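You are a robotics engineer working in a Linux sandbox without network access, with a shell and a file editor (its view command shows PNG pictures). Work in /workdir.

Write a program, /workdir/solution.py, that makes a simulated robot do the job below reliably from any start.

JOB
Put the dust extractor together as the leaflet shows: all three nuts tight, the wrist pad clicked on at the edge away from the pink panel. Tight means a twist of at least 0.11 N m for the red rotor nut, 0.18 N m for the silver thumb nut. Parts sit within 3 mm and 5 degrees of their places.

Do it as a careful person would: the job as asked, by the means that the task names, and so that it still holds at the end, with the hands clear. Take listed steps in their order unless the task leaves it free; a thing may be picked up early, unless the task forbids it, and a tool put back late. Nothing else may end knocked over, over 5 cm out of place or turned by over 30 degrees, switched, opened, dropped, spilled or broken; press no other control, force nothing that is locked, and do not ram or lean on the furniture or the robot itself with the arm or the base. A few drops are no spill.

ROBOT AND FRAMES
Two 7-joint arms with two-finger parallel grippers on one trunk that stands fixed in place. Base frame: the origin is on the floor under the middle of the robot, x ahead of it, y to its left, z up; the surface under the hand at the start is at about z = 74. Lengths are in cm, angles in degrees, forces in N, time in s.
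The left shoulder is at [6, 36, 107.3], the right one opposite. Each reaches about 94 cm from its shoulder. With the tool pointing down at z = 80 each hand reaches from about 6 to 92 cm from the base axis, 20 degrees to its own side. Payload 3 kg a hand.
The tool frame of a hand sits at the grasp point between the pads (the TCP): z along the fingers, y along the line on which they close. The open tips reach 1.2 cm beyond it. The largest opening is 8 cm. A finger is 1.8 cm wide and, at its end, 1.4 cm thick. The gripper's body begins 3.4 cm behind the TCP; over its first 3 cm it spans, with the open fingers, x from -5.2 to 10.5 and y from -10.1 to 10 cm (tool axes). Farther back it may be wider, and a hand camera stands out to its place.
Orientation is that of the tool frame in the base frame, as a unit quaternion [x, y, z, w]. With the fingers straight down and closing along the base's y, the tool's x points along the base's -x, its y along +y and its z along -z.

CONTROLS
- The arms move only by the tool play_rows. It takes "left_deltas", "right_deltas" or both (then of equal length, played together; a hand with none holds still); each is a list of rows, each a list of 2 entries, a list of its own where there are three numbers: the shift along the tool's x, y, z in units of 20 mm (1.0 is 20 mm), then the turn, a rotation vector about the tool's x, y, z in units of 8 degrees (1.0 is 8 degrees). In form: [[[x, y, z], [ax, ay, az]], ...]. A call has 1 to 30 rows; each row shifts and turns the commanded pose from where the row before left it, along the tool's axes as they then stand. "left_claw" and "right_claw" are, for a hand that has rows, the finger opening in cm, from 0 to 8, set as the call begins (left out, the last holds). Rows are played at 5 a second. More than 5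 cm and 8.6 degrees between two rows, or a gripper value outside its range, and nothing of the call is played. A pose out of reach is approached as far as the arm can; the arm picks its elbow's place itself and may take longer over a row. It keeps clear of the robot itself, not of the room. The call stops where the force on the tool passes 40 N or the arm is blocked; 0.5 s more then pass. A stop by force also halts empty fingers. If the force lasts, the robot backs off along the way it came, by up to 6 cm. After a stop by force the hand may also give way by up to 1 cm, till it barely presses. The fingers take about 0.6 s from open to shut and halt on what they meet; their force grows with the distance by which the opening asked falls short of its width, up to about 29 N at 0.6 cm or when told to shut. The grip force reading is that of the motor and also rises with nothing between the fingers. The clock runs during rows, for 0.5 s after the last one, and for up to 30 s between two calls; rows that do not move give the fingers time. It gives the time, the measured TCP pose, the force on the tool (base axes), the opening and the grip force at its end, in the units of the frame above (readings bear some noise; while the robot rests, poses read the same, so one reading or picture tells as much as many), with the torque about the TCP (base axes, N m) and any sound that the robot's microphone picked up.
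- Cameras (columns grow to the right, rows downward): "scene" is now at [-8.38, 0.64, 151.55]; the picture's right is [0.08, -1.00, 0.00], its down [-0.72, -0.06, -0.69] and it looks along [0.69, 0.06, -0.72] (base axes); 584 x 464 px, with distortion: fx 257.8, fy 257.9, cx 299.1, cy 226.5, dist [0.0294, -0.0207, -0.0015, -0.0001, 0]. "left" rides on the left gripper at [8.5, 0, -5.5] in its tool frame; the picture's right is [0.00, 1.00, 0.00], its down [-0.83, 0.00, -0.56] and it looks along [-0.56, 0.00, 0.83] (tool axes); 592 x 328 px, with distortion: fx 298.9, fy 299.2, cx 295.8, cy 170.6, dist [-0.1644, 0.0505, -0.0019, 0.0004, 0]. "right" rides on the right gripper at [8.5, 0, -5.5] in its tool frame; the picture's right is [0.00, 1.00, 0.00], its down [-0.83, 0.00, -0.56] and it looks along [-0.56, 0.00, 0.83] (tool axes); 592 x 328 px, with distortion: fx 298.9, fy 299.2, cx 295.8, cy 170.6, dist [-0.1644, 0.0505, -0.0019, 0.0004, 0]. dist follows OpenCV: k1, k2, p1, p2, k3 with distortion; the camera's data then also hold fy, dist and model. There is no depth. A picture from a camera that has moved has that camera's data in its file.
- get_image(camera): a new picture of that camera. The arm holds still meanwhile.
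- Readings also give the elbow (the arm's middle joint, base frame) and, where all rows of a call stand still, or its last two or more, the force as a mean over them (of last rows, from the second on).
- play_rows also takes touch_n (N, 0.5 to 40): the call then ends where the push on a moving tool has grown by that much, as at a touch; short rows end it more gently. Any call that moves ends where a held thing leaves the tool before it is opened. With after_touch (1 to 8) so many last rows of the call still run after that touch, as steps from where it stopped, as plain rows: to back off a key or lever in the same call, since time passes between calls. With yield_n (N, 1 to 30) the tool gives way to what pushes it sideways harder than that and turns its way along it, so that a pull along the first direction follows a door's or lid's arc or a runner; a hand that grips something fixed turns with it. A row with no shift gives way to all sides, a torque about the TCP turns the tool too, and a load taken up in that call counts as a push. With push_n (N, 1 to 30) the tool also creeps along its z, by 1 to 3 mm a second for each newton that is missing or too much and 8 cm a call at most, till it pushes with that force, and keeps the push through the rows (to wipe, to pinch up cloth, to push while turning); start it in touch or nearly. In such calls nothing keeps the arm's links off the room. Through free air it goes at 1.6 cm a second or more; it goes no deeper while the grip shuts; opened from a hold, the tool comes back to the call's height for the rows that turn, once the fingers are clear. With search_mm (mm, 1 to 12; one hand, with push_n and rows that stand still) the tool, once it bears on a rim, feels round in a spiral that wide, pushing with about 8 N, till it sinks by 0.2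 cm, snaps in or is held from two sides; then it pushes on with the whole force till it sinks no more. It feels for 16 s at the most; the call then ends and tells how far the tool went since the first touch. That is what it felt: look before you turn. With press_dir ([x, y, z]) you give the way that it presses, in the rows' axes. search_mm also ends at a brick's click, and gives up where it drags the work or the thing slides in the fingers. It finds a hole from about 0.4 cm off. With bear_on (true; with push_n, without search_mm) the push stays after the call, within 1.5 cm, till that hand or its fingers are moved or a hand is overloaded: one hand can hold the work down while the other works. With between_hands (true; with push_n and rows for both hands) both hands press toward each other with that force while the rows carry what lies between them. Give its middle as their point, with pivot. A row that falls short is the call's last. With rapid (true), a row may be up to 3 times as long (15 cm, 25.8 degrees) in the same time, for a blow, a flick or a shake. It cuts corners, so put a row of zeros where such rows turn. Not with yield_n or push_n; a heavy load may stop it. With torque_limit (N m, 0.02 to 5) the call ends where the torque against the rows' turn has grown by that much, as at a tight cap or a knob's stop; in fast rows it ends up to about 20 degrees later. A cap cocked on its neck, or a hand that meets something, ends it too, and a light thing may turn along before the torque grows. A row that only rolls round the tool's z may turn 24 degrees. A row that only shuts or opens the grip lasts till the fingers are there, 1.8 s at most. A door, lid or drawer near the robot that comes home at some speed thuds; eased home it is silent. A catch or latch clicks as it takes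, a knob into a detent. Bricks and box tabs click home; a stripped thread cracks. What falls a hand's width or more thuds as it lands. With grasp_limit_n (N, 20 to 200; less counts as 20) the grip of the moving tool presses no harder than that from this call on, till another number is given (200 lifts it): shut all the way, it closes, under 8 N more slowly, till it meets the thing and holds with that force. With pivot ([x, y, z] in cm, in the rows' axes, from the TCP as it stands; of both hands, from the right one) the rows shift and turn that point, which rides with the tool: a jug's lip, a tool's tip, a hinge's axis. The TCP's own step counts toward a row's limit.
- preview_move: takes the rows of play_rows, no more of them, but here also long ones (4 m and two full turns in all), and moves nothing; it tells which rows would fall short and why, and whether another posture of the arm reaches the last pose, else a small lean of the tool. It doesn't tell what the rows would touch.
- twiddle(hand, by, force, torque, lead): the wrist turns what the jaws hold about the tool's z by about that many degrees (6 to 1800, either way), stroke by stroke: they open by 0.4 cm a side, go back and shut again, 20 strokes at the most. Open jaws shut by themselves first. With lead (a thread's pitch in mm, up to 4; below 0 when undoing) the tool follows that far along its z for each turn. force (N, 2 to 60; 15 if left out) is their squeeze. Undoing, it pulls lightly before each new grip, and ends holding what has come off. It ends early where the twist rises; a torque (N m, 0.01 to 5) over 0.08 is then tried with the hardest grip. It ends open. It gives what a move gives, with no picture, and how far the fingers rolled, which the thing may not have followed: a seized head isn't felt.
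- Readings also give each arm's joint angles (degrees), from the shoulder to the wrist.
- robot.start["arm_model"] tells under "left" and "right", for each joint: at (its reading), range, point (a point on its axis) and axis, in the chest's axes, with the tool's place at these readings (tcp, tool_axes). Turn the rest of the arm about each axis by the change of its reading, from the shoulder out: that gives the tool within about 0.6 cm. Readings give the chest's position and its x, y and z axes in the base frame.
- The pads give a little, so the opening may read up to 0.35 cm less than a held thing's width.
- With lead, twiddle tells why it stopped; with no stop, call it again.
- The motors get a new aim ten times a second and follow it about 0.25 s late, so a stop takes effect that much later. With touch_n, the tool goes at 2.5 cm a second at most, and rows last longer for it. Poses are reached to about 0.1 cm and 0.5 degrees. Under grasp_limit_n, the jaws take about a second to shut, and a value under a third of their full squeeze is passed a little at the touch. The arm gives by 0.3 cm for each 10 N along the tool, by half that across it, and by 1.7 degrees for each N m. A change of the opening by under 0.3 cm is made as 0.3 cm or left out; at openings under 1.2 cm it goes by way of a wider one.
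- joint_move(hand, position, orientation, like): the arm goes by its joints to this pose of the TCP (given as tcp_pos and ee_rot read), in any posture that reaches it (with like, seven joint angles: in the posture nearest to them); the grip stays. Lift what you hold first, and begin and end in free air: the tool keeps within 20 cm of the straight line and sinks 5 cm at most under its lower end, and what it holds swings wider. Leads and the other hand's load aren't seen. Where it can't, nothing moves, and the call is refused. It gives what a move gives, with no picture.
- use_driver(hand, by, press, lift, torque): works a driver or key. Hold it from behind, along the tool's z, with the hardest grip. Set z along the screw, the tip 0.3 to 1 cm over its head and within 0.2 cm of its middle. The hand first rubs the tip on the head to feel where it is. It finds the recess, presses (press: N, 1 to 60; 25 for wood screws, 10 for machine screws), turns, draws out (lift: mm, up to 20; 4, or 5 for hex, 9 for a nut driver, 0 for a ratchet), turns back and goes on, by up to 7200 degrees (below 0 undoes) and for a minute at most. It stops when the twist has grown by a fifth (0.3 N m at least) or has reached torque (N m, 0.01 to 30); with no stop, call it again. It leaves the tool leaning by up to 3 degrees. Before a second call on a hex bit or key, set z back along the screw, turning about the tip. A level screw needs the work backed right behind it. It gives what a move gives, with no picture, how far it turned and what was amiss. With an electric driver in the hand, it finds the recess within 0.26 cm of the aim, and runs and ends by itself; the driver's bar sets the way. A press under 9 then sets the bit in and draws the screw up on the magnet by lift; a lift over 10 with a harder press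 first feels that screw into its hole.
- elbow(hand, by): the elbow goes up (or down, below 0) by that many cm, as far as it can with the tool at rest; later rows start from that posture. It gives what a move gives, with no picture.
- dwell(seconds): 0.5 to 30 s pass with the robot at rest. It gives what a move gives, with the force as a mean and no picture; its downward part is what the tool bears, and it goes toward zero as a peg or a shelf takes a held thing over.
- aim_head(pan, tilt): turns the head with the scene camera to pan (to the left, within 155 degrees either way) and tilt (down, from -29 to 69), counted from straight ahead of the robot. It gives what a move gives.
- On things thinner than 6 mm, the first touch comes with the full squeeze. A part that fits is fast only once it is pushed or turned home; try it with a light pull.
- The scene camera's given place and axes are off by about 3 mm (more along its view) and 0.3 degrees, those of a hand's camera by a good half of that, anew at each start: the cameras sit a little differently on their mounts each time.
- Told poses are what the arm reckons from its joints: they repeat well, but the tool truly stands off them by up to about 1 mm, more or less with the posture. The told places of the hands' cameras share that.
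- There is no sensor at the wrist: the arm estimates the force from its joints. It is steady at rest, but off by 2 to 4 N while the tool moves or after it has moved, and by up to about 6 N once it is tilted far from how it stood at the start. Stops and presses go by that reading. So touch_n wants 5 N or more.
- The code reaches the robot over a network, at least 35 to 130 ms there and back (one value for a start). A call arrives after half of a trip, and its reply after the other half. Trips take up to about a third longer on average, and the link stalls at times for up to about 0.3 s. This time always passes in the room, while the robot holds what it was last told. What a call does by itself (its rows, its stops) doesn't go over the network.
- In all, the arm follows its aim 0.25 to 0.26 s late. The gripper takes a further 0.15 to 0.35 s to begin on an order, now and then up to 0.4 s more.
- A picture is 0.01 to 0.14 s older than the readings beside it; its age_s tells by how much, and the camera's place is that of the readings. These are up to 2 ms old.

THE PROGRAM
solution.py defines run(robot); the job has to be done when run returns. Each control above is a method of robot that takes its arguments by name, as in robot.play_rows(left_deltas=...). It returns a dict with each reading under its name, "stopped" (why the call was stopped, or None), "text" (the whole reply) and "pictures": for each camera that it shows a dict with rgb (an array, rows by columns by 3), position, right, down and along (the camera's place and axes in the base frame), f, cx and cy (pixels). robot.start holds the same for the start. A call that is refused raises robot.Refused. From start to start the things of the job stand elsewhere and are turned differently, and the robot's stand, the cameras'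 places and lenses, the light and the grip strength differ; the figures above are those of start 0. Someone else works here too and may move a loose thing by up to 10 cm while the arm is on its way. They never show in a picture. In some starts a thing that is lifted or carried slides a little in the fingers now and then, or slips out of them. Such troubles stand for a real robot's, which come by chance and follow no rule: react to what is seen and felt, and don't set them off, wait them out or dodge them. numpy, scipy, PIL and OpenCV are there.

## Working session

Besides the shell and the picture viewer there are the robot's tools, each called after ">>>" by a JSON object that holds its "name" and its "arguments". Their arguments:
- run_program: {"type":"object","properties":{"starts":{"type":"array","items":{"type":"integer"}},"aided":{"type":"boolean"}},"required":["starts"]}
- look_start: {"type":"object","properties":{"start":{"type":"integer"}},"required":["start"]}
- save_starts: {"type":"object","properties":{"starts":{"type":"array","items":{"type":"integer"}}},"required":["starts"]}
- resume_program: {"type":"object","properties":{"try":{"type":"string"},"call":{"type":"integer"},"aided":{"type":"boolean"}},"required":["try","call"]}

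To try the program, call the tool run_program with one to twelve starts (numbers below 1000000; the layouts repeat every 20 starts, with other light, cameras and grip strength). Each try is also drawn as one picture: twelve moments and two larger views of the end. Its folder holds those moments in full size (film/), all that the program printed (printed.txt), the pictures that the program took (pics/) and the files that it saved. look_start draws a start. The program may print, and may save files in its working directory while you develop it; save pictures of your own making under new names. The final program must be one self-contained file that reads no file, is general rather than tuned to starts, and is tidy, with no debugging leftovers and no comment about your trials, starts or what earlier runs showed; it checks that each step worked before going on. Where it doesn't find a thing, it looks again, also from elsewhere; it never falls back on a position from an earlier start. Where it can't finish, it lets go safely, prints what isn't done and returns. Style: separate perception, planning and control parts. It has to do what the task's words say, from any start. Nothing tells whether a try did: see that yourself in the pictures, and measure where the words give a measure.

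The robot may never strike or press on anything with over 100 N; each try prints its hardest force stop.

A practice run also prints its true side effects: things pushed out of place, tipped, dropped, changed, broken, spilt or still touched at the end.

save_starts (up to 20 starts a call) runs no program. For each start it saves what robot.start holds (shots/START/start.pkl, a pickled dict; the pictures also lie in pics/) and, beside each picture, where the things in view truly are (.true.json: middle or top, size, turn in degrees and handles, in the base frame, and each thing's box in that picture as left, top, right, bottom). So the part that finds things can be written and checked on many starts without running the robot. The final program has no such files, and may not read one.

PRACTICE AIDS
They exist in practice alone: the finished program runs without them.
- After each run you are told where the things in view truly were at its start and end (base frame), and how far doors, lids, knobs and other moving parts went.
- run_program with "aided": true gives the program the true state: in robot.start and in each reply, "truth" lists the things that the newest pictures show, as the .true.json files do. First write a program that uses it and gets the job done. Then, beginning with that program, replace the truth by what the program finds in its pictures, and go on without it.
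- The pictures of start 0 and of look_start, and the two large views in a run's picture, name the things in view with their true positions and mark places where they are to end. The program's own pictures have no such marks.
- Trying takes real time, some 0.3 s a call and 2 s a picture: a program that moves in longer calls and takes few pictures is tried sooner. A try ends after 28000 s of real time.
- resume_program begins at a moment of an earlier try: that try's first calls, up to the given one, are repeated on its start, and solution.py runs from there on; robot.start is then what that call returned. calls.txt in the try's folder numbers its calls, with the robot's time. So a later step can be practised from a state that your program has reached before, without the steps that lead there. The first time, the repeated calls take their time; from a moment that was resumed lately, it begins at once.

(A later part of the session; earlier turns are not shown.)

```bash
cd /workdir && cat src/c_*.py src/d_*.py
```

```text
# ----------------------------------------------------------------------------
# Perception
# ----------------------------------------------------------------------------

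TABLE, BOARD_TOP = 74.0, 74.8
WORKSPACE = np.array([[22.0, -62.0], [95.0, 62.0]])
FINGER_TIP = [(x, y, z) for x in (-1.05, 1.05) for y in (-0.12, 1.6) for z in (-1.0, 1.3)]
FINGER_ROOT = [(x, y, z) for x in (-1.3, 1.3) for y, z in ((-0.1, -0.6), (1.7, 0.0), (0.2, -4.0), (3.0, -4.0))]


class View:
    """One picture, with its camera's place and the pixels that the hand hides."""

    def __init__(self, picture, tool, opening, mount):
        self.image = cv2.GaussianBlur(picture["rgb"].astype(np.float32), (0, 0), 0.6)
        self.focal = np.array([picture["f"], picture["fy"]])
        self.centre = np.array([picture["cx"], picture["cy"]])
        self.distortion = picture["dist"]
        axes = np.stack([picture[name] for name in ("right", "down", "along")], 1)
        self.told = Pose(picture["position"], Rotation.from_matrix(axes).as_matrix())
        self.camera = self.told @ mount
        self.tool = tool
        red, green, blue = np.log(self.image + 8).transpose(2, 0, 1)
        lightness = (red + green + blue) / 3 - np.log(np.percentile(self.image.mean(2), 60) + 8)
        self.colour = np.float32(np.stack([lightness, red - green, blue - green], -1))
        self.fields = {}
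        self.free = np.zeros(self.image.shape[:2], np.uint8)
        self.free[3:-3, 3:-3] = 1
        for side in (-1, 1):
            for piece in (FINGER_TIP, FINGER_ROOT):
                self.hide(tool.apply((np.array(piece) + [0, opening / 2, 0]) * [1, side, 1]))

    def project(self, points):
        local = (points - self.camera.p) @ self.camera.R
        depth = np.maximum(local[..., 2], 0.1)
        x, y = local[..., 0] / depth, local[..., 1] / depth
        k1, k2, p1, p2, k3 = self.distortion
        r2 = np.minimum(x * x + y * y, 3.0)
        gain = 1 + r2 * (k1 + r2 * (k2 + r2 * k3))
        bent = [x * gain + 2 * p1 * x * y + p2 * (r2 + 2 * x * x), y * gain + p1 * (r2 + 2 * y * y) + 2 * p2 * x * y]
        return np.stack(bent, -1) * self.focal + self.centre

    def hide(self, points):
        """Marks what lies behind the hull of these points as not seen."""
        pixels = np.clip(self.project(points), -5000, 5000).astype(np.int32)
        cv2.fillConvexPoly(self.free, cv2.convexHull(pixels), 0)
        self.fields = {}

    def sample(self, image, pixels):
        pixels = np.clip(pixels, -1000, 2000).astype(np.float32)
        return cv2.remap(image, pixels, None, cv2.INTER_LINEAR, borderMode=cv2.BORDER_REPLICATE)

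    def in_picture(self, pixels):
        return np.all((pixels > 0) & (pixels < self.free.shape[::-1]), -1)

    def sees(self, pixels):
        height, width = self.free.shape
        column, row = (np.clip(pixels[..., i], 0, size - 1).astype(int) for i, size in enumerate((width, height)))
        return self.free[row, column] > 0

    def shows(self, part):
        """The share of a part's outline that is in view."""
        return self.sees(self.project(part.hull())).mean()

    def scale_at(self, point):
        """Pixels to the cm."""
        return self.focal[0] / np.linalg.norm(self.camera.p - point)

    def colours(self, points):
        """The colours at those of the points that show."""
        pixels = self.project(points)
        return self.sample(self.colour, pixels[None])[0][self.sees(pixels)]

    def likeness(self, kind):
        """Two pictures: how well each pixel has the kind's colour (0 to 1), and its tint."""
        if kind not in self.fields:
            low, high = np.float32(kind.colour).T
            off = np.maximum(np.maximum(low - self.colour, self.colour - high), 0).sum(-1)
            self.fields[kind] = np.exp(-(off / 0.2) ** 2), np.log(self.image + 8) @ np.float32(kind.tint)
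        return self.fields[kind]

    def edge_field(self, blur):
        """The direction of the picture's edges, as the cosine and sine of twice their angle, blurred."""
        blur = max(1, round(2 * blur)) / 2
        if blur not in self.fields:
            gy, gx = np.gradient(self.image, axis=(0, 1))
            xx, yy, xy = (gx * gx).sum(2), (gy * gy).sum(2), (gx * gy).sum(2)
            doubled = np.stack([xx - yy, 2 * xy], -1) * (self.free / (xx + yy + 8.0 ** 2))[..., None]
            self.fields[blur] = cv2.GaussianBlur(doubled.astype(np.float32), (0, 0), blur)
        return self.fields[blur]

    def trace(self, edges):
        """The edge points that should show, with their pixels and unit normals in the picture."""
        edges = edges.where(edges.shown_to(self.camera.p))
        pixels = self.project(edges.point)
        run = self.project(edges.point + 0.01 * edges.along) - pixels
        keep = self.sees(pixels)
        return edges.point[keep], pixels[keep], unit(run[keep])[:, ::-1] * [1, -1]

    def nearest_edges(self, pixels, normals, reach):
        """For each pixel: how far along its normal the picture has an edge, and how clear that is (0 to 1)."""
        steps = np.arange(-reach - 1.0, reach + 1.01, 0.5)
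        line = pixels[:, None] + steps[:, None] * normals[:, None]
        beside = (normals[:, ::-1] * [1, -1])[:, None]
        left, centre, right = (self.sample(self.image, line + k * beside) for k in (-1.2, 0, 1.2))
        colours = (left + centre + right) / 3
        slope = np.linalg.norm(colours[:, 2:] - colours[:, :-2], axis=2)
        sideways = np.linalg.norm(left - right, axis=2)[:, 2:-2] / 2.4
        before, middle, after = slope[:, :-2], slope[:, 1:-1], slope[:, 2:]
        peak = (middle >= before) & (middle > after)
        merit = peak * np.sqrt(middle) * np.exp(-0.5 * (steps[2:-2] / (0.7 * reach)) ** 2)
        pick = np.arange(len(pixels)), merit.argmax(1)
        before, middle, after = before[pick], middle[pick], after[pick]
        offset = steps[2:-2][pick[1]] + 0.25 * (after - before) / np.maximum(2 * middle - before - after, 1e-6)
        found = peak[pick]
        return np.where(found, offset, 0.0), found * middle ** 2 / (middle ** 2 + (3 * sideways[pick]) ** 2 + 4.0 ** 2)


def edge_equations(view, edges, origin, reach):
    """Pixel offsets to the picture's edges, their clearness and their slopes for the body's and the camera's motion."""
    points, pixels, normals = view.trace(edges)
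    if len(points) == 0:
        return np.zeros(0), np.zeros(0), np.zeros((0, 12))
    offset, clear = view.nearest_edges(pixels, normals, reach)
    push = np.stack([((view.project(points + 0.01 * axis) - pixels) * normals).sum(1) * 100 for axis in np.eye(3)], 1)
    body = [push, np.radians(np.cross(points - origin, push))]
    camera = [-push @ view.camera.R, -np.radians(np.cross(points - view.camera.p, push)) @ view.camera.R]
    return offset, clear, np.hstack(body + camera)


def fit(edges, start, views, slack, reaches=(5, 3, 2, 2), axes=np.eye(3), mount_slack=None):
    """Moves a model from a starting pose onto the pictures' edges.

    slack says how far it is expected to be off: three shifts and three turns, along the given axes.
    With mount_slack the camera's seat on the hand is fitted as well and the views are corrected.
    """
    slack = np.r_[slack, mount_slack or np.full(6, 1e-5)]
    change, pose = np.zeros(12), start
    cameras = [view.camera for view in views]
    for reach in reaches:
        placed = edges.placed(pose)
        offset, clear, slopes = map(np.concatenate, zip(*(edge_equations(v, placed, pose.p, reach) for v in views)))
        slopes[:, :3], slopes[:, 3:6] = slopes[:, :3] @ axes, slopes[:, 3:6] @ axes
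        step = np.zeros(12)
        for tolerance in np.array([1.0, 0.5, 0.3, 0.25]) * reach:
            weight = clear / (1 + ((offset - slopes @ step) / tolerance) ** 2)
            normal = slopes.T @ (slopes * weight[:, None]) + np.diag(slack ** -2)
            step = np.linalg.solve(normal, slopes.T @ (weight * offset) - change / slack ** 2)
        change += step
        pose = Pose(start.p + axes @ change[:3], rotation(axes @ change[3:6]) @ start.R)
        for view, camera in zip(views, cameras):
            view.camera = camera @ Pose(change[6:9], rotation(change[9:]))
    return pose


def support(edges, pose, view, least=0.0):
    """The share of the model's edges in view that a picture confirms; less if under the least share is in view."""
    placed = edges.placed(pose)
    offset, clear, _ = edge_equations(view, placed, pose.p, 3)
    return float(clear @ np.exp(-0.5 * offset ** 2) / max(len(offset), least * placed.shown_to(view.camera.p).sum(), 1))


FAINT, LIKELY, SURE = 0.3, 0.45, 0.62   # merits of a sighting


def grid(*spans):
    """All combinations of evenly spaced values; each span is (half range, count)."""
    values = [np.linspace(-half, half, count) if count > 1 else [0.0] for half, count in spans]
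    return np.stack(np.meshgrid(*values), -1).reshape(-1, len(spans))


def scan(edges, start, views, shifts, turns, blur, pivot=(0, 0, 0)):
    """Tries all these shifts and turns about a pivot in the body. Returns each turn's best pose, best first."""
    fields = [view.edge_field(blur * view.scale_at(start.p)) for view in views]
    ranked = []
    for turn in turns:
        R = rotation(turn) @ start.R
        pose = Pose(start.apply(pivot) - R @ pivot, R)
        placed = edges.placed(pose)
        total, count = np.zeros(len(shifts)), 10
        for view, edge_field in zip(views, fields):
            points, _, normals = view.trace(placed)
            if len(points):
                every = len(points) // 90 + 1
                nx, ny = normals[::every].T
                sampled = view.sample(edge_field, view.project(points[::every] + shifts[:, None]))
                total += every * (sampled[..., 0] @ (nx * nx - ny * ny) + sampled[..., 1] @ (2 * nx * ny))
                count += len(points)
        ranked.append((total.max() / count, pose.shifted(shifts[total.argmax()])))
    return [pose for _, pose in sorted(ranked, key=lambda entry: -entry[0])]


def colour_match(kind, pose, view):
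    """The share of the kind's spots in view that have its colour."""
    if kind is PAD and pose.tilt > 135:
        kind, pose = UPTURNED_PAD, pose @ PAD_FLIP
    pixels = view.project(pose.apply(kind.spots))
    matches = view.sample(view.likeness(kind)[0], pixels[None])[0][view.sees(pixels)]
    return min(1.0, matches.sum() / max(0.8 * len(matches), 1))


def bore_match(nut, view):
    """How clearly the end of a nut that faces the camera shows a dark bore, from 0 to 1."""
    facing = unit(view.camera.p - nut.centre) @ nut.pose.R[:, 2]
    end = UP * nut.size[2] * (facing > 0)
    middle, around = (view.colours(nut.pose.apply(circle(radius, 0).point + end))[:, 0] for radius in (0.11, 0.62))
    if abs(facing) < 0.25 or min(len(middle), len(around)) < 10:
        return 0.0
    return np.clip((np.percentile(around, 10) - middle.mean()) / 0.25, 0, 1)


def agreement(part, view, least=0.0):
    """How well one picture bears a part out, from 0 to 1."""
    return support(part.kind.edges, part.pose, view, least) * colour_match(part.kind, part.pose, view)


def merit(part, views):
    """How sure it is that a part lies as given, from 0 to 1. In one view of three or more it may be covered."""
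    views = [view for view in views if view.shows(part) > 0.3]
    best = sorted(agreement(part, view, 0.5) for view in views)[len(views) > 2:]
    bored = max([0] + [bore_match(part, view) for view in views]) if part.kind is SILVER_NUT else 1
    return sum(best) / max(len(best), 1.5) * bored


def distinct(sightings):
    """The sightings, as merit and part, best first and without repeats of one part."""
    kept = []
    for sighting in sorted(sightings, key=lambda entry: -entry[0]):
        if all(other.aside(sighting[1].centre) > 0.3 for _, other in kept):
            kept.append(sighting)
    return kept


def candidates(kind, view, area, floor):
    """Rough level poses at which the picture has the kind's contour, found in a top view of it."""
    cell = np.clip(kind.size[1] / 12, 0.1, 0.3)
    margin = int(kind.radius / cell) + 2
    x, y = np.meshgrid(*(np.arange(a - margin * cell, b + margin * cell, cell) for a, b in zip(*area)), indexing="ij")
    pixels = view.project(np.stack([x, y, np.full_like(x, floor + kind.contour.point[:, 2].mean())], -1))
    blur = 0.4 * cell * view.focal[0] / max(view.camera.p[2] - floor, 10)
    slope = np.stack(np.gradient(view.sample(cv2.GaussianBlur(view.likeness(kind)[1], (0, 0), blur), pixels)), -1)
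    slope *= view.sees(pixels)[..., None] / np.sqrt((slope ** 2).sum(-1, keepdims=True) + 0.04 ** 2)
    slope = cv2.GaussianBlur(slope.astype(np.float32), (0, 0), 0.8)

    yaws = np.arange(0, kind.period, 40 / kind.radius) if kind.period else np.zeros(1)
    scores = []
    for yaw in yaws:
        contour = kind.contour.placed(Pose.level((0, 0, 0), yaw))
        template = np.zeros((2 * margin + 1, 2 * margin + 1, 2), np.float32)
        rows, columns = (np.round(contour.point[:, :2] / cell).astype(int) + margin).T
        np.add.at(template, (rows, columns), np.cross(UP, contour.along)[:, :2] / len(rows))
        scores.append(cv2.matchTemplate(slope, template, cv2.TM_CCORR))
    best, turn = np.max(scores, 0), np.argmax(scores, 0)
    peaks = np.argwhere((best == ndimage.maximum_filter(best, int(kind.size[1] / cell) | 1)) & (best > 0.12))
    peaks = sorted(map(tuple, peaks), key=lambda peak: -best[peak])[:3 if kind.period else 10]
    return [Pose.level([*(area[0] + np.array(peak) * cell), floor], yaws[turn[peak]]) for peak in peaks]


NUT_LEANS = [(0, 0, 0)] + [lean * np.array([np.cos(a), np.sin(a), 0])
                           for lean, count in ((22, 8), (44, 14)) for a in np.arange(count) * 2 * np.pi / count]


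def settle(kind, rough, views, depth):
    """Turns a rough pose from the first view, which may be too high by depth, into a fitted part, with its merit."""
    shown = views[:1] + [view for view in views[1:] if view.shows(Part(kind, rough)) > 0.6]
    towards = views[0].camera.p - rough.p
    if kind.period:
        yaws = grid((0, 1), (0, 1), (25 / kind.radius, 5))
        rough = scan(kind.edges, rough, views[:1], grid((0.75, 7), (0.75, 7), (0, 1)), yaws, 0.12)[0]
        shifts, turns, slack, tries = grid((0.2, 5), (0.2, 5), (0, 1)), yaws / 2, (0.5, 0.5, 0.4, 3, 3, 3), 1
    else:
        shifts, turns, slack, tries = grid((0.6, 9), (0.6, 9), (0, 1)), NUT_LEANS, (0.5, 0.5, 0.2, 10, 10, 0.01), 3
    shifts = np.vstack([shifts - drop * towards / towards[2] for drop in np.arange(0, depth + 0.01, 0.4)])
    starts = scan(kind.edges, rough, shown, shifts, turns, 0.06, UP * kind.size[2] / 2)[:tries]
    parts = [Part(kind, fit(kind.edges, start, shown, slack, (4, 3, 2, 2))) for start in starts]
    return max(((merit(part, views), part) for part in parts), key=lambda entry: entry[0])


def find_level(kind, views, area, floor=BOARD_TOP, depth=BOARD_TOP - TABLE):
    """Parts that rest about level at a floor's height or up to depth lower, as merit and part, best first."""
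    sightings = []
    for first in views:
        ordered = [first] + [view for view in views if view is not first]
        for rough in candidates(kind, first, area, floor):
            known = any(sure > SURE and part.pose.gap(rough) < 1 for sure, part in sightings)
            if not known and colour_match(kind, rough, first) > 0.02:
                sightings.append(settle(kind, rough, ordered, depth))
    return distinct(sightings)


def lookalikes(part):
    """The poses in which a part has much the same outline, the most upright first."""
    kind, R, middle, rolls = part.kind, part.pose.R, UP * part.size[2] / 2, [(0, 0, 0)]
    if kind is PAD:
        across = unit(np.cross(UP, R[:, 0]))
        R, rolls = np.c_[R[:, 0], across, np.cross(R[:, 0], across)], [(roll, 0, 0) for roll in (0, 180, 90, -90)]
    elif kind in (RED_NUT, SILVER_NUT, CARTRIDGE):
        middle, rolls = UP * 0.63 if kind is CARTRIDGE else middle, rolls + [(0, 180, 0)]
    turns = sorted((R @ rotation(roll) for roll in rolls), key=lambda turn: -turn[2, 2])
    return [Pose(part.pose.apply(middle) - turn @ middle, turn) for turn in turns]


def rate(kind, turns, places, view, blur):
    """A rough merit of many poses at once, which forgives errors of about blur."""
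    eyes = np.einsum("nij,ni->nj", turns, view.camera.p - places)
    colour, tint = view.likeness(kind)

    def pixels_of(points):
        return view.project((turns @ np.transpose(points)).transpose(0, 2, 1) + places[:, None])

    def mean(values, pixels, shown):
        seen = view.sees(pixels) & shown
        return (values * seen).sum(1) / (0.7 * seen.sum(1) + 0.3 * shown.sum(1) + 1)

    pixels = pixels_of(kind.spots)
    score = 0.5 * mean(view.sample(colour, pixels), pixels, np.ones(pixels.shape[:2], bool))
    contour = kind.contour.thinned(32)
    inner, outer = (pixels_of(contour.point + side * blur * np.cross(UP, contour.along)) for side in (1, -1))
    contrast = np.tanh((view.sample(tint, inner) - view.sample(tint, outer)) / 0.15)
    score += min(1, 2 * blur) * mean(contrast, outer, contour.shown_to(eyes))
    if blur < 0.13 * kind.size[1] + 0.1:
        edges = kind.edges.thinned(90)
        pixels = pixels_of(edges.point)
        x, y = unit(pixels_of(edges.point + 0.05 * edges.along) - pixels).transpose(2, 0, 1)
        field = view.sample(view.edge_field(0.5 * blur * view.scale_at(places.mean(0))), pixels)
        score += 2 * mean(field[..., 0] * (y * y - x * x) - field[..., 1] * 2 * x * y, pixels, edges.shown_to(eyes))
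    return score


class Search:
    """Finds a part in any attitude: many random guesses are rated, and the best are improved by ever finer kicks."""

    def __init__(self, kind, views, area, floors, barred):
        """floors holds the least and the greatest height of its foot; barred tells where its middle cannot be."""
        self.kind, self.views, self.area, self.floors, self.barred = kind, views, area, floors, barred
        self.middle = UP * kind.size[2] / 2
        self.random = np.random.default_rng(0)

    def depth(self, turns):
        """How far the lowest point lies under the middle."""
        return Block(self.kind.size, Pose()).extent(turns[:, 2])

    def guesses(self, count):
        random, (low, high) = self.random, self.floors
        steepest = random.choice([0, 60, 180 if self.kind.size[1] < 3 else 30], count)
        angles = random.random((count, 3)) * np.c_[np.full(count, 360), steepest, np.full(count, 360)]
        turns = Rotation.from_euler("ZYZ", angles, degrees=True).as_matrix()
        foot = low + random.random(count) * random.choice([min(high - low, 1), high - low], count)
        return turns, np.c_[random.uniform(*self.area, (count, 2)), foot + self.depth(turns)]

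    def rate(self, turns, centres, blur):
        places, foot = centres - turns @ self.middle, centres[:, 2] - self.depth(turns)
        batches = [slice(start, start + 2000) for start in range(0, len(turns), 2000)]
        scores = sum(np.concatenate([rate(self.kind, turns[batch], places[batch], view, blur) for batch in batches])
                     for view in self.views)
        return scores - np.maximum(abs(foot - np.clip(foot, *self.floors)) - 0.3, 0) - 9 * self.barred(centres)

    def improve(self, turns, centres, blur, brood=24):
        kicks = self.random.normal(0, blur, (len(turns), brood, 6)) * self.random.uniform(0.2, 1, (len(turns), brood, 1))
        kicks[:, 0] = 0
        centres = (centres[:, None] + kicks[..., :3]).reshape(-1, 3)
        turns = Rotation.from_rotvec(kicks[..., 3:].reshape(-1, 3) / (0.6 * self.kind.radius)).as_matrix() @ turns.repeat(brood, 0)
        scores = self.rate(turns, centres, blur).reshape(-1, brood)
        best = scores.argmax(1) + brood * np.arange(len(scores))
        return turns[best], centres[best], scores.max(1)

    def sightings(self):
        """The best poses found, as merit and part, best first."""
        blur = min(1.5, 0.35 * self.kind.size[1])
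        turns, centres = self.guesses(int(np.clip(np.prod(self.area[1] - self.area[0]) * 120 / blur, 3e4, 4e5)))
        scores = self.rate(turns, centres, blur)
        for keep, blur in zip((600, 300, 150, 80, 40, 20), np.geomspace(blur, 0.1 + 0.008 * self.kind.size[1], 6)):
            order = np.argsort(-scores)[:10 * keep]
            _, first, group = np.unique(np.round(centres[order, :2] / self.kind.size[1]), True, True, axis=0)
            crowded = np.array([np.sum(group[:i] == group[i]) for i in range(len(order))]) >= keep / 6
            order = order[~crowded][:keep]
            turns, centres = turns[order], centres[order]
            for _ in range(3):
                turns, centres, scores = self.improve(turns, centres, blur)
        found = self.fitted(Pose(centre - turn @ self.middle, turn) for turn, centre in zip(turns, centres))
        return distinct(found + self.fitted(pose for _, part in found[:3] for pose in lookalikes(part)))

    def fitted(self, starts):
        slack = (0.5, 0.5, 0.5, 5, 5, 5)
        parts = [Part(self.kind, fit(self.kind.edges, start, self.views, slack, (4, 3, 2, 2))) for start in starts]
        return distinct((merit(part, self.views), part) for part in parts)


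def area_around(p, reach):
    """The least and the greatest x and y of a square on the table."""
    return np.clip(p[:2], *WORKSPACE) + np.array([[-reach], [reach]])


def find(kind, looks, floors=(TABLE, BOARD_TOP), barred=lambda centres: False):
    """Sightings of a part, as merit and part, best first. A look holds some views and the area to search in them."""
    sightings = [sighting for views, area in looks for sighting in find_level(kind, views, area)
                 if not barred(sighting[1].centre)]
    if floors[1] > BOARD_TOP + 1 or all(sure < SURE for sure, _ in sightings):
        sightings += [sighting for look in looks for sighting in Search(kind, *look, floors, barred).sightings()]
    if kind is PAD and all(sure < SURE for sure, _ in sightings):
        sightings += [(sure, Part(PAD, part.pose @ PAD_FLIP)) for sure, part in find(UPTURNED_PAD, looks, floors, barred)]
    return [(sure, part) for sure, part in distinct(sightings) if sure > FAINT and not barred(part.centre)]
```

```bash
cd /workdir && cat src/e_*.py src/f_*.py
```

```text
STEEP = 8.0      # a nut that seems to lean less than this lies flat
TOPPLED = 60.0   # a part that leans more than this does not fall back on its underside


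def find_extractor(cover, looks):
    """The housing's pose, found by the topmost large part on it; None if that is not seen."""
    sightings = distinct(sum((find_level(cover.kind, *look, TABLE + cover.seat[2], 0) for look in looks), []))
    if not sightings or sightings[0][0] < LIKELY:
        return None
    pose = sightings[0][1].pose
    return Pose.level([*pose.p[:2], TABLE], pose.yaw)


def find_loose(kinds, looks, likelihood):
    """The likeliest part for each of these kinds. Large ones come first and are then blanked out."""
    parts = []
    for kind in sorted(kinds, key=lambda kind: -kind.radius):
        sightings = distinct((sure * likelihood(part), part) for sure, part in find(kind, looks))
        if sightings and sightings[0][0] > 0:
            parts.append(sightings[0][1].levelled())
            for view in sum((views for views, _ in looks), []):
                view.hide(parts[-1].hull())
    return parts


def find_boards(views, parts):
    """The two largest patches of wood, joined across the parts that lie on them."""
    x, y = np.meshgrid(*(np.arange(low, high, 0.5) for low, high in WORKSPACE.T), indexing="ij")
    cells = np.stack([x, y, np.full_like(x, BOARD_TOP)], -1)
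    wood = np.zeros(x.shape, bool)
    for view in views:
        pixels = view.project(cells)
        warmth = -np.diff(np.log(view.image + 8), axis=2)
        warmth = view.sample(warmth - np.median(warmth, (0, 1)), pixels)
        wood |= view.in_picture(pixels) & np.all(warmth > (0.05, 0.16), -1)
    wood = ndimage.binary_opening(wood, iterations=2)
    labels, _ = ndimage.label(ndimage.binary_dilation(np.any([wood] + [part.aside(cells) < 0 for part in parts], 0), iterations=4))
    boards = []
    for label in np.argsort(np.bincount(labels[wood]))[::-1][:2]:
        patch = cells[wood & (labels == label)][:, :2].astype(np.float32)
        if len(patch) > 300:
            middle, (length, width), yaw = cv2.minAreaRect(patch)
            boards.append(Block((length / 2 + 0.25, width / 2 + 0.25, BOARD_TOP - TABLE), Pose.level((*middle, TABLE), yaw)))
    return boards


def track(edges, expected, view, slack, shifts, turns, axes=np.eye(3), pivot=(0, 0, 0)):
    """Fits a model that should be near a known pose. Returns the pose and the share of its edges that agree.

    It is taken to have shifted, or shifted and turned, only if that fits clearly better.
    """
    starts = [scan(edges, expected, [view], shifts @ axes.T, tried @ axes.T, 0.1, pivot)[0] for tried in (0 * turns[:1], turns)]
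    poses = [fit(edges, start, [view], slack, (6, 4, 3, 2, 2), axes) for start in [expected] + starts]
    shares = np.array([support(edges, pose, view) for pose in poses])
    best = np.argmax(shares - [0, 0.06, 0.14])
    return poses[best], shares[best]


def track_level(kind, expected, view):
    """The same for a part that lies level at a known height."""
    return track(kind.edges, expected, view, (0.3, 0.3, 0.1, 0.1, 0.1, 1),
                 grid((0.9, 13), (0.9, 13), (0, 1)), grid((0, 1), (0, 1), (4.5, 7)))


def track_extractor(housing, cover, view):
    """The housing's pose, measured by the topmost large part on it; None if that is not seen."""
    pose, share = track_level(cover.kind, cover.place(housing), view)
    return Pose.level(pose.p - UP * cover.seat[2], pose.yaw) if share > 0.4 else None


def track_held(kind, expected, view):
    """The same for a part between the fingers, which can slide along the pads and swing between them."""
    twist = (4, 3) if kind is GRILLE else (0, 1)
    return track(kind.edges, expected, view, (0.3, 0.1, 0.15, 0.5, 0.5 if kind is PAD else 2, 1),
                 grid((1, 11), (0, 1), (0.6, 7)), grid((0, 1), (18, 13), twist),
                 view.tool.R, expected.inverse().apply(view.tool.p))


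def calibrate(kind, pose, views):
    """The camera's true seat on the hand, from views of one part all round; None if they disagree."""
    pose = fit(kind.edges, pose, views, (1, 1, 0.01, 0.01, 0.01, 3), (8, 5, 3, 2, 2), mount_slack=[0.2] * 6)
    if min(support(kind.edges, pose, view) for view in views) < 0.5:
        return None
    return views[0].told.inverse() @ views[0].camera


def shows_pink_panel(housing, view):
    """Whether the housing's wall on its -y side is the pink one."""
    colours = view.colours(housing.apply(grid((5, 11), (0, 1), (0.6, 3)) + [0, -7, 2.3]))
    return np.median(colours[:, 1] + colours[:, 2]) > 0.25


def with_pegs_ahead(grille, view):
    """The grille's pose, turned so that the plain edge with the pegs is on its +y side."""
    across = grid((2.5, 60), (0, 1), (0, 1))
    bands = [view.colours(grille.apply(across + [0, y, 0.28]))[:, 0] for y in (-4.7, 4.7)]
    slotted, plain = (abs(np.diff(band)).mean() if len(band) > 20 else 0.08 for band in bands)
    return grille if slotted > plain else grille @ HALF_TURN


def refine(part, views):
    """A part's pose from several views. A part that is nearly level is taken to lie flat, on a floor if one is near."""
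    kind = part.kind
    slack = (0.4, 0.4, 0.3, 0.5 if kind is PAD else 4, 4, 2)
    part = Part(kind, fit(kind.edges, part.pose, views, slack, (6, 4, 3, 2, 2), part.pose.R))
    if part.pose.tilt > (3 if kind.period else STEEP):
        return part.pose
    pose = part.levelled().pose
    drop = min((pose.p[2] - floor for floor in (TABLE, BOARD_TOP)), key=abs)
    pose = pose.raised(-drop if abs(drop) < 0.35 else 0)
    return fit(kind.edges, pose, views, (0.4, 0.4, 0.01, 0.01, 0.01, 2), (4, 3, 2, 2))


def attitude(part, views):
    """The pose of a part that was found, told apart from those that look like it."""
    poses = [refine(Part(part.kind, pose), views) for pose in lookalikes(part)]
    pose = max(poses, key=lambda pose: merit(Part(part.kind, pose), views) + 0.03 * pose.R[2, 2])
    return with_pegs_ahead(pose, max(views, key=lambda view: view.shows(part))) if part.kind is GRILLE else pose


def judge_seat(kind, seat, view, play):
    """Whether a part is seen on its seat, or no more than play above it."""
    turns = np.arange(0, kind.period, 4) if kind is ROTOR else [0]
    shifts = grid((0.1, 3), (0.1, 3), (play / 2, 4)) + UP * play / 2
    start = scan(kind.edges, seat, [view], shifts, np.outer(turns, UP), 0.08)[0]
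    pose = fit(kind.edges, start, [view], (0.1, 0.1, 0.3, 1, 1, 2), (6, 4, 3, 2, 2))
    sure = agreement(Part(kind, pose), view)
    return sure > 0.35 and pose.gap(seat) < 0.3 and -0.4 < pose.p[2] - seat.p[2] < play + 0.4 and pose.tilt < 4


# ----------------------------------------------------------------------------
# Planning
# ----------------------------------------------------------------------------

class Setback(Exception):
    """A step did not go as planned and has to be taken up anew."""


class Lost(Setback):
    """A thing is not where it was last seen."""


@dataclass(eq=False)
class Step:
    """One part's way into the extractor. Places are in the housing's frame, with the pink panel on its -y side."""
    kind: Kind
    seat: tuple          # where its underside ends up
    entry: float         # the height at which it meets its shaft, studs, bay or pegs
    rest: float          # the height at which a light push ends
    twist: float = 0.0   # the twist that a nut needs

    def place(self, housing):
        return housing @ Pose(self.seat)


COVERS = (HOUSING, FRAME, GRILLE)
SMALL = (RED_NUT, SILVER_NUT, PAD)   # held by their outer sides
STAND = Step(HOUSING, (0, 0, 0), 0, 0)
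LEAFLET = [
    Step(ROTOR, (0, 0, 1.4), 4.6, 1.4),
    Step(RED_NUT, (0, 0, 3.3), 4.4, 3.95, 0.11),
    Step(FRAME, (0, 0, 4.6), 9.2, 4.6),
    Step(CARTRIDGE, (3.3, 0, 4.9), 7.4, 4.9),
    Step(CARTRIDGE, (-3.3, 0, 4.9), 7.4, 4.9),
    Step(GRILLE, (0, 0, 7.4), 9.2, 7.4),
    Step(SILVER_NUT, (STUD_X, 0, 7.7), 9.2, 8.3, 0.18),
    Step(SILVER_NUT, (-STUD_X, 0, 7.7), 9.2, 8.3, 0.18),
    Step(PAD, (0, 5.2, 7.7), 8.5, 7.85),
]

DOWN = rotation([0, 180, 0])
CARRY_HEIGHT = 84.8   # of a carried part's underside: just over the studs
REACH = 77.0          # from the shoulder, seen from above
NEAR = 38.0           # nearer the shoulder than this, the arm reaches only with its elbow swung aside
FAR = 56.0            # from here on, raising the elbow cannot take it over the shoulder
HAND_RADIUS = 11.4
WRIST = (0, 0, -21)
MEETING = (58, 0, 97)   # where one hand passes a part to the other
FROM_BELOW = 140.0   # a part that is turned this far in the fingers is righted by passing it on
LAYING_LEANS = (-20, 70)   # how far the hand can lean over a board, toward its camera and away from it
# Places of the left camera, and its angle under the horizon, for the first survey and for those that follow.
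VIEWPOINTS = [[(42, 16, 112, 80), (43, 33, 112, 80), (58, 32, 111, 78), (60, 15, 111, 76)],
              [(46, 38, 104, 80), (60, 36, 104, 76), (64, 4, 106, 80), (46, 6, 104, 82)]]


def hand_pose(p, heading):
    """The tool pointing down. At heading 0 its camera is on the robot's side."""
    return Pose(p, rotation([0, 0, heading]) @ DOWN)


def heading_of(tool):
    return Pose(R=tool.R @ DOWN).yaw


def lean_of(tool):
    return 180 - tool.tilt


def finger_points(opening):
    """Points round both fingers, at their tips and higher up, in the tool frame."""
    finger = [grid((half, 3), (thick / 2, 3), (0, 1)) + [0, (opening + thick) / 2, z]
              for half, thick, z in ((0.9, 1.4, 1.2), (1.0, 1.7, 0.0), (1.2, 2.3, -1.7))]
    return np.vstack(finger + [np.multiply(points, [1, -1, 1]) for points in finger])


BODY_POINTS = np.vstack([
    grid((2.3, 5), (10.1, 15), (0, 1)) + [0, 0, -3.4],      # the underside of the gripper's body
    grid((3.3, 2), (10.1, 15), (0, 1)) + [0, 0, -6.5],      # its flanks
    grid((1.1, 3), (2.4, 4), (0, 1)) + [-4.1, 0, -4.4],     # its plug
    grid((1.6, 3), (2.4, 4), (0, 1)) + [8.9, 0, -4.6],      # the camera
    grid((2.8, 4), (3.3, 4), (0, 1)) + [7.7, 0, -6.5],      # its bracket
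    grid((5.5, 3), (5.5, 3), (6, 3)) + [0, 0, -19]])        # the wrist

# What stands up from a fitted part, as x, y, radius and height.
POSTS = {HOUSING: [(STUD_X, 0, 0.6, 9.3), (-STUD_X, 0, 0.6, 9.3), (0, 0, 0.5, 4.6)], ROTOR: [(0, 0, 1.7, 1.9), (0, 0, 5.6, 0.7)],
         GRILLE: [(0, -0.5, 0.9, 1.6), (PEG_X, 5.2, 0.4, 1.1), (-PEG_X, 5.2, 0.4, 1.1)], SILVER_NUT: [(0, 0, 1.3, 1.3)]}
DECKS = {HOUSING: 4.55, FRAME: 7.35, GRILLE: 7.7}


class Extractor(Block):
    """The room that the extractor takes up, as far as it is built."""

    def __init__(self, pose, cover, done):
        super().__init__(HOUSING.size, pose)
        self.cover = cover
        self.posts = [np.add(post, np.insert(step.seat, 2, 0)) for step in done for post in POSTS.get(step.kind, [])]

    def wall_distance(self, points, rise=1.0):
        """The distance from its body, in which the housing's well or the frame's bays are hollow."""
        x, y, z = np.moveaxis(self.pose.inverse().apply(points), -1, 0)
        distance = np.maximum(self.aside(points), rise * (z - DECKS[self.cover]))
        if self.cover is HOUSING:
            return np.maximum(distance, 6.05 - np.hypot(x, y))
        if self.cover is FRAME:
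            return np.maximum(distance, np.minimum(2.9 - abs(abs(x) - 3.3), 6.2 - abs(y)))
        return distance

    def distance(self, points, rise=1.0):
        x, y, z = np.moveaxis(self.pose.inverse().apply(points), -1, 0)
        posts = [np.maximum(np.hypot(x - u, y - v) - radius, rise * (z - top)) for u, v, radius, top in self.posts]
        return np.min([self.wall_distance(points, rise)] + posts, 0)


@dataclass(eq=False)
class Arm:
    """Where an arm reaches and how far its wrist rolls."""
    side: str
    shoulder: np.ndarray
    roll_range: np.ndarray

    @property
    def sign(self):
        return 1 if self.side == "left" else -1

    def reach_to(self, points):
        return np.linalg.norm((points - self.shoulder)[..., :2], axis=-1)

    def bearing(self, p):
        return np.degrees(np.arctan2(p[1] - self.shoulder[1], p[0] - self.shoulder[0]))

    def towards(self, p, reach):
        """The place at that reach on the way to a point, but not to the outer side of the shoulder."""
        return self.shoulder + rotation([0, 0, -self.sign * max(-self.sign * self.bearing(p), 0)]) @ [reach, 0, 0]

    def posture(self, tool, inward):
        """Rough joint angles for a hand pose, with the elbow over the arm or swung inward."""
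        turn = -self.sign * self.bearing(tool.p)
        upright = np.array([turn, 10, 0, 135, 0, 40, turn + self.sign * self.heading(tool)])
        return upright + inward * np.array([85, 30, -90, 10, 55, 10, -35])

    def headings(self, p, margin=15.0):
        """The lowest and the highest heading that the hand can take there."""
        return np.sort(self.bearing(p) + self.sign * self.roll_range) + [margin, -margin]

    def heading(self, tool):
        """A pose's heading, counted the way that the wrist can turn to it."""
        return nearest_angle(heading_of(tool), self.headings(tool.p).mean())

    def strain(self, tool):
        """A price for a hand pose. A leaning hand must not take the wrist too near, too far or out to the side."""
        low, high = self.headings(tool.p)
        heading, wrist = self.heading(tool), tool.apply(WRIST)
        reach, aside = self.reach_to(tool.p), self.sign * tool.p[1]
        excess = [min(reach, NEAR + 6) - self.reach_to(wrist), self.reach_to(wrist) - max(reach, REACH),
                  self.sign * wrist[1] - max(aside, 40)]
        return abs(heading - self.bearing(tool.p)) + 1000 * (not low < heading < high) + 60 * max(0, *excess)

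    def over(self, p, z, turn=0.0):
        """The hand above a place, or as near to it as it reaches, turned that far from its easiest heading."""
        way = (p - self.shoulder) * min(1.0, REACH / self.reach_to(p))
        return hand_pose([*(self.shoulder + way)[:2], z], self.bearing(p) + turn)

    def facing(self, p, z, turn):
        """The hand turned that far from its easiest heading, with its camera on a place."""
        return self.over(p - rotation([0, 0, self.bearing(p) + turn]) @ [0.45 * (z - p[2]) - 4, 0, 0], z, turn)

    def rest_pose(self):
        return hand_pose([52, self.shoulder[1], 100], 0)

    def offering(self):
        """The hand level before the robot, pointing to the other one."""
        return Pose(MEETING, rotation([-90 * self.sign, 0, 0]) @ DOWN)

    def viewpoints(self, count):
        """Hand poses for a survey, after that many earlier ones."""
        for x, y, z, elevation in VIEWPOINTS[count % len(VIEWPOINTS)]:
            R = rotation([0, elevation - 55.8, 0]) @ DOWN
            yield Pose([x, self.sign * y, z] - R @ [8.5, 0, -5.5], R)

    def free_headings(self, housing, p):
        """The headings between which the hand can turn at a place on the extractor."""
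        if p[2] < TABLE + 7:   # down in the well, the gripper's body has to stay between the studs
            return nearest_angle(housing.yaw, self.headings(p).mean(), 180) + np.array([-55.0, 55.0])
        return np.clip(self.bearing(p) + np.array([-130.0, 130.0]), *self.headings(p, 25))

    def easy_heading(self, housing, p):
        return np.clip(self.bearing(p), *(self.free_headings(housing, p) + [15, -15]))


class Scene:
    """What is known of the table and of the job's progress."""

    def __init__(self, arms):
        self.arms = arms
        self.housing = None
        self.loose = []
        self.boards = []
        self.refuted = []   # sightings that a close look did not bear out
        self.failed = []    # grasps that did not work
        self.done = [STAND]

    @property
    def pending(self):
        return [step for step in LEAFLET if step not in self.done]

    @property
    def cover(self):
        """The topmost fitted part that is as large as the housing."""
        return [step for step in self.done if step.kind in COVERS][-1]

    @property
    def handle(self):
        """The topmost fitted part in the extractor's middle."""
        return [step for step in self.done if step.seat[:2] == (0, 0)][-1]

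    @property
    def extractor(self):
        return Extractor(self.housing, self.cover.kind, self.done)

    def x_limits(self):
        """The stretch of the table that the boards show to be free, with the edge before it and the leaflet behind."""
        xs = np.concatenate([block.footprint()[:, 0] for block in self.boards + self.loose] or [WORKSPACE[:, 0]])
        return xs.min() - 1, xs.max() + 4

    def parts(self, kind):
        return [part for part in self.loose if part.kind is kind]

    def next_part(self, kind):
        """The part to take next. One that was not seen on the table is looked for on the extractor."""
        if len(self.parts(kind)) < sum(step.kind is kind for step in self.pending):
            self.loose.insert(0, Part(kind, self.housing.raised(HOUSING.size[2])))
        return self.parts(kind)[0]

    def likelihood(self, part):
        """A weight for a sighting: parts lie on the boards or near them."""
        away = min([board.aside(part.centre) for board in self.boards] or [0])
        refuted = any(other.kind is part.kind and other.pose.gap(part.pose) < 2 for other in self.refuted)
        return 0 if refuted else np.exp(-max(away, 0) / 25)

    def refute(self, part):
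        """Notes that a part is not where it seemed to be. If not even on the extractor, all sightings count again."""
        self.refuted = [] if self.extractor.aside(part.centre) < 0 else self.refuted + [Part(part.kind, part.pose)]

    def bars(self, part, centres):
        """Whether a part's middle cannot be at these places, for the extractor's walls or another of its kind."""
        fitted = [Part(step.kind, step.place(self.housing)) for step in self.done]
        twins = [other for other in self.loose + fitted if other.kind is part.kind and other is not part]
        return np.min([self.extractor.wall_distance(centres)] + [twin.distance(centres) for twin in twins], 0) < -0.3

    def arm_for(self, p):
        return min(self.arms, key=lambda arm: arm.reach_to(p))


def as_taken(part):
    """A part as the hand takes it: a toppled pad or cartridge counts as an upright one that is held by its sides."""
    if part.kind in TOPPLED_HOLDS and part.pose.tilt > TOPPLED:
        return Part(TOPPLED_HOLDS[part.kind], lookalikes(part)[0])
    return part


def grasps(part, spacing=15.0):
    """The hand poses that hold a part in the usual way."""
    headings = part.kind.headings or np.arange(0, 180, spacing) - part.pose.yaw
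    return [part.pose @ hand_pose(part.kind.grip, heading + turn) for heading in headings for turn in (0, 180)]


@dataclass
class Grasp:
    tool: Pose
    opening: float
    drawback: float   # the price of departing from the usual grasp


def variants(kind, tool):
    """A usual grasp and makeshifts of it: swung between the fingers, set off to one side, less deep or less open."""
    depth = kind.grip[2] - kind.size[2] / 2
    upright = np.degrees(np.arctan2(-tool.R[2, 0], -tool.R[2, 2]))
    swings = [0] + ([upright + more for more in (-20, 0, 20, 35) if abs(upright + more) > 3] if kind in SMALL else [])
    asides = (0, -0.35, 0.35, -0.7, 0.7) if kind in SMALL else [0]
    for swing in swings:
        swung = tool @ Pose((0, 0, depth), rotation([0, swing, 0])) @ Pose((0, 0, -depth))
        swing = nearest_angle(swing)
        unrighted = min(abs(swing - np.clip(swing, *LAYING_LEANS)), max(FROM_BELOW + 15 - abs(swing), 0))
        if lean_of(swung) < 45:
            for aside, back, narrow in itertools.product(asides, (0, 0.35), (0, 0.7)):
                drawback = 100 * (abs(swing) > STEEP) + min(abs(swing), 90) + 8 * unrighted
                drawback += 300 * aside ** 2 + 250 * back + 70 * narrow
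                yield Grasp(swung @ Pose((aside, 0, -back)), kind.opening - narrow, drawback)


def seating(scene, arm, step, in_hand):
    """The hand pose that puts a part, held like this, on its seat with the least strain."""
    seat = step.place(scene.housing)
    if not step.kind.headings:
        tool = seat @ in_hand.inverse()
        turns = [arm.easy_heading(scene.housing, tool.p) - heading_of(tool)]
    else:
        turns = [0] if step.kind is GRILLE else [0, 180]
    return min((seat @ Pose.level((0, 0, 0), turn) @ in_hand.inverse() for turn in turns), key=arm.strain)


def crowding(scene, part, tool, opening):
    """A price for how near the hand comes to anything but the part."""
    others = [other for other in scene.loose if other is not part] + [scene.extractor] + scene.boards
    fingers, body = tool.apply(finger_points(opening)), tool.apply(BODY_POINTS)
    finger_room, body_room = (min([rise * (points[:, 2].min() - TABLE)] + [other.distance(points, rise).min() for other in others])
                              for points, rise in ((fingers, 6), (body, 1)))
    return (600 * max(0.3 - finger_room, 0) + 80 * max(0.85 - finger_room, 0)
            + 600 * max(0.3 - body_room, 0) + 60 * max(1.5 - body_room, 0)
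            + 75 * max(body[:, 0].max() - scene.x_limits()[1], 0))


def best_grasp(scene, arm, step, part, present=None):
    """The grasp that is clear of the part's neighbours, easy at both ends and near the hand's present heading."""
    best, least, headings, taken = None, np.inf, part.kind.headings, as_taken(part)
    for usual in grasps(taken, 6):
        askew = abs(nearest_angle(heading_of(usual) - part.pose.yaw - headings[0], 0, 180)) if part.kind is GRILLE else 0
        base = 4 * askew + arm.strain(seating(scene, arm, step, usual.inverse() @ taken.pose))
        for grasp in variants(taken.kind, usual):
            tool = grasp.tool
            turn = 0 if present is None else abs(arm.heading(tool) - arm.heading(present))
            repeats = sum(np.linalg.norm(failed.p - tool.p) < 0.7 and abs(failed.R[:, 1] @ tool.R[:, 1]) > 0.98
                          for failed in scene.failed)
            cost = base + grasp.drawback + 2 * lean_of(tool) + 1.5 * turn + 150 * repeats + arm.strain(tool)
            if cost < least and (cost := cost + crowding(scene, part, tool, grasp.opening)) < least:
                best, least = grasp, cost
    if best is None:
        raise Setback("it lies so that the hand cannot take it")
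    return best


def taking_over(part, giver):
    """The grasp on a part that another hand holds from below: across that hand's fingers, or beside them."""
    if part.kind.period:
        tools = [tool @ Pose((2.6 * (part.kind is PAD), 0, 0)) for tool in grasps(part)]
    else:
        tools = [tool for tool in grasps(part, 5) if abs(tool.R[:, 1] @ giver.R[:, 1]) < 0.05]
    return min(tools, key=lambda tool: tool.R[0, 0] - tool.R[2, 0])   # with its camera toward the robot, or on top


def hindrance(scene, step, part, shifts):
    """For each shift of the extractor: by how many cm the step's hand would lack reach or room."""
    arm = scene.arm_for(part.pose.p)
    places = step.place(scene.housing).p + shifts
    tools = [tool for tool in grasps(as_taken(part), 30) if arm.strain(tool) < 1000 and lean_of(tool) < 45]
    bodies = np.array([tool.apply(np.vstack([BODY_POINTS, finger_points(part.kind.opening)[::4]])) for tool in tools]
                      or [part.hull()])
    room = scene.extractor.distance(bodies - shifts[:, None, None]).min(2).max(1)
    lacks = [arm.reach_to(places) - REACH, places[:, 0] + HAND_RADIUS - scene.x_limits()[1]]
    lacks += [1.5 - room, 15 * (room < 0.4)]
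    return np.maximum(lacks, 0).sum(0)


def slide_plan(scene):
    """The shift that brings the extractor to where the steps to come can be done; None if it can stay."""
    if any(scene.extractor.aside(part.centre) < 0 for part in scene.loose):
        return None
    shifts = grid((15, 31), (10, 21), (0, 1))
    lengths = np.linalg.norm(shifts, axis=1)
    lack = np.zeros(len(shifts))
    for step in scene.pending:
        lacks = [hindrance(scene, step, part, shifts) for part in scene.parts(step.kind)]
        lack += np.max(lacks or [0], 0) * (3 if step is scene.pending[0] else 1)
    swept = scene.extractor.footprint() + np.linspace(0, 1, 6)[:, None, None, None] * shifts[:, None]
    rooms = [block.aside(swept) for block in scene.boards + scene.loose] + [swept[..., 0] - scene.x_limits()[0]]
    room = np.min(rooms, axis=(0, 3))
    free = room.min(0) >= np.minimum(room[0] - 0.1, 1.5)
    best, stay = np.where(free, 10 * lack + lengths, np.inf).argmin(), lengths.argmin()
    return shifts[best] if lack[stay] - lack[best] > 2.5 else None


def free_spot(scene, arm, part, wanted):
    """A place on a board, clear of the other parts, as near as may be to where a part is wanted."""
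    kind, others = part.kind, [other for other in scene.loose if other is not part]
    shifts = grid((30, 61), (30, 61), (0, 1))
    level = Part(kind, Pose.level([*wanted.p[:2], BOARD_TOP], wanted.yaw))
    outlines, places = level.footprint() + shifts[:, None], level.pose.p + shifts
    margin = 0.5 if kind.period and part.pose.tilt < TOPPLED else 2.5
    overhang = np.min([board.aside(outlines).max(1) for board in scene.boards] or [0], 0) + margin - kind.radius / 3
    room = np.min([block.aside(outlines).min(1) for block in others + [scene.extractor]], 0)
    covers = np.any([level.aside(other.centre - shifts) < 0 for other in others] or [False], 0)
    reach = arm.reach_to(places)
    lacks = np.maximum([overhang, margin - room, 3 * covers, (NEAR + 5 - reach) / 10, reach - REACH], 0).sum(0)
    return places[np.argmin(np.linalg.norm(shifts, axis=1) + 30 * lacks)]


def laying(scene, arm, part, in_hand):
    """The hand pose that lays a held part on a free spot, as nearly level as the hand can lean.

    A part that has toppled is tipped out a little over the board, near the shoulder, with the wrist beyond it.
    """
    toppled, wanted = part.pose.tilt > TOPPLED, part.pose
    if toppled:
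        wanted = Pose.level(arm.towards(wanted.p, NEAR + 8), arm.bearing(wanted.p) + 90)
    spot, middle = free_spot(scene, arm, part, wanted), Part(part.kind, in_hand).centre
    heading = heading_of(part.pose @ in_hand.inverse())

    def option(turn, lean):
        R = rotation([0, 0, heading + turn]) @ DOWN @ rotation(lean)
        tool = Pose(spot + UP * part.extent((R @ in_hand.R)[2]) - R @ middle, R)
        fall = max(BOARD_TOP + 1.2 - tool.apply(BODY_POINTS)[:, 2].min(), 0)
        tool = tool.raised(fall)
        sideways = abs(arm.bearing(tool.apply(WRIST)) - arm.bearing(tool.p))
        cost = 10 * (tool @ in_hand).tilt + 3 * lean_of(tool) + 6 * fall ** 2 + 5 * sideways + arm.strain(tool)
        return cost + crowding(scene, part, tool.raised(0.6), part.kind.opening), tool

    turns = range(0, 360, 20) if toppled or not part.kind.period else [0]
    leans = [(0, lean, 0) for lean in range(LAYING_LEANS[0], LAYING_LEANS[1] + 1, 10)]
    leans += [(lean, 0, 0) for lean in (-60, -50, 50, 60) if toppled]
    return min(itertools.starmap(option, itertools.product(turns, leans)), key=lambda entry: entry[0])[1]
```

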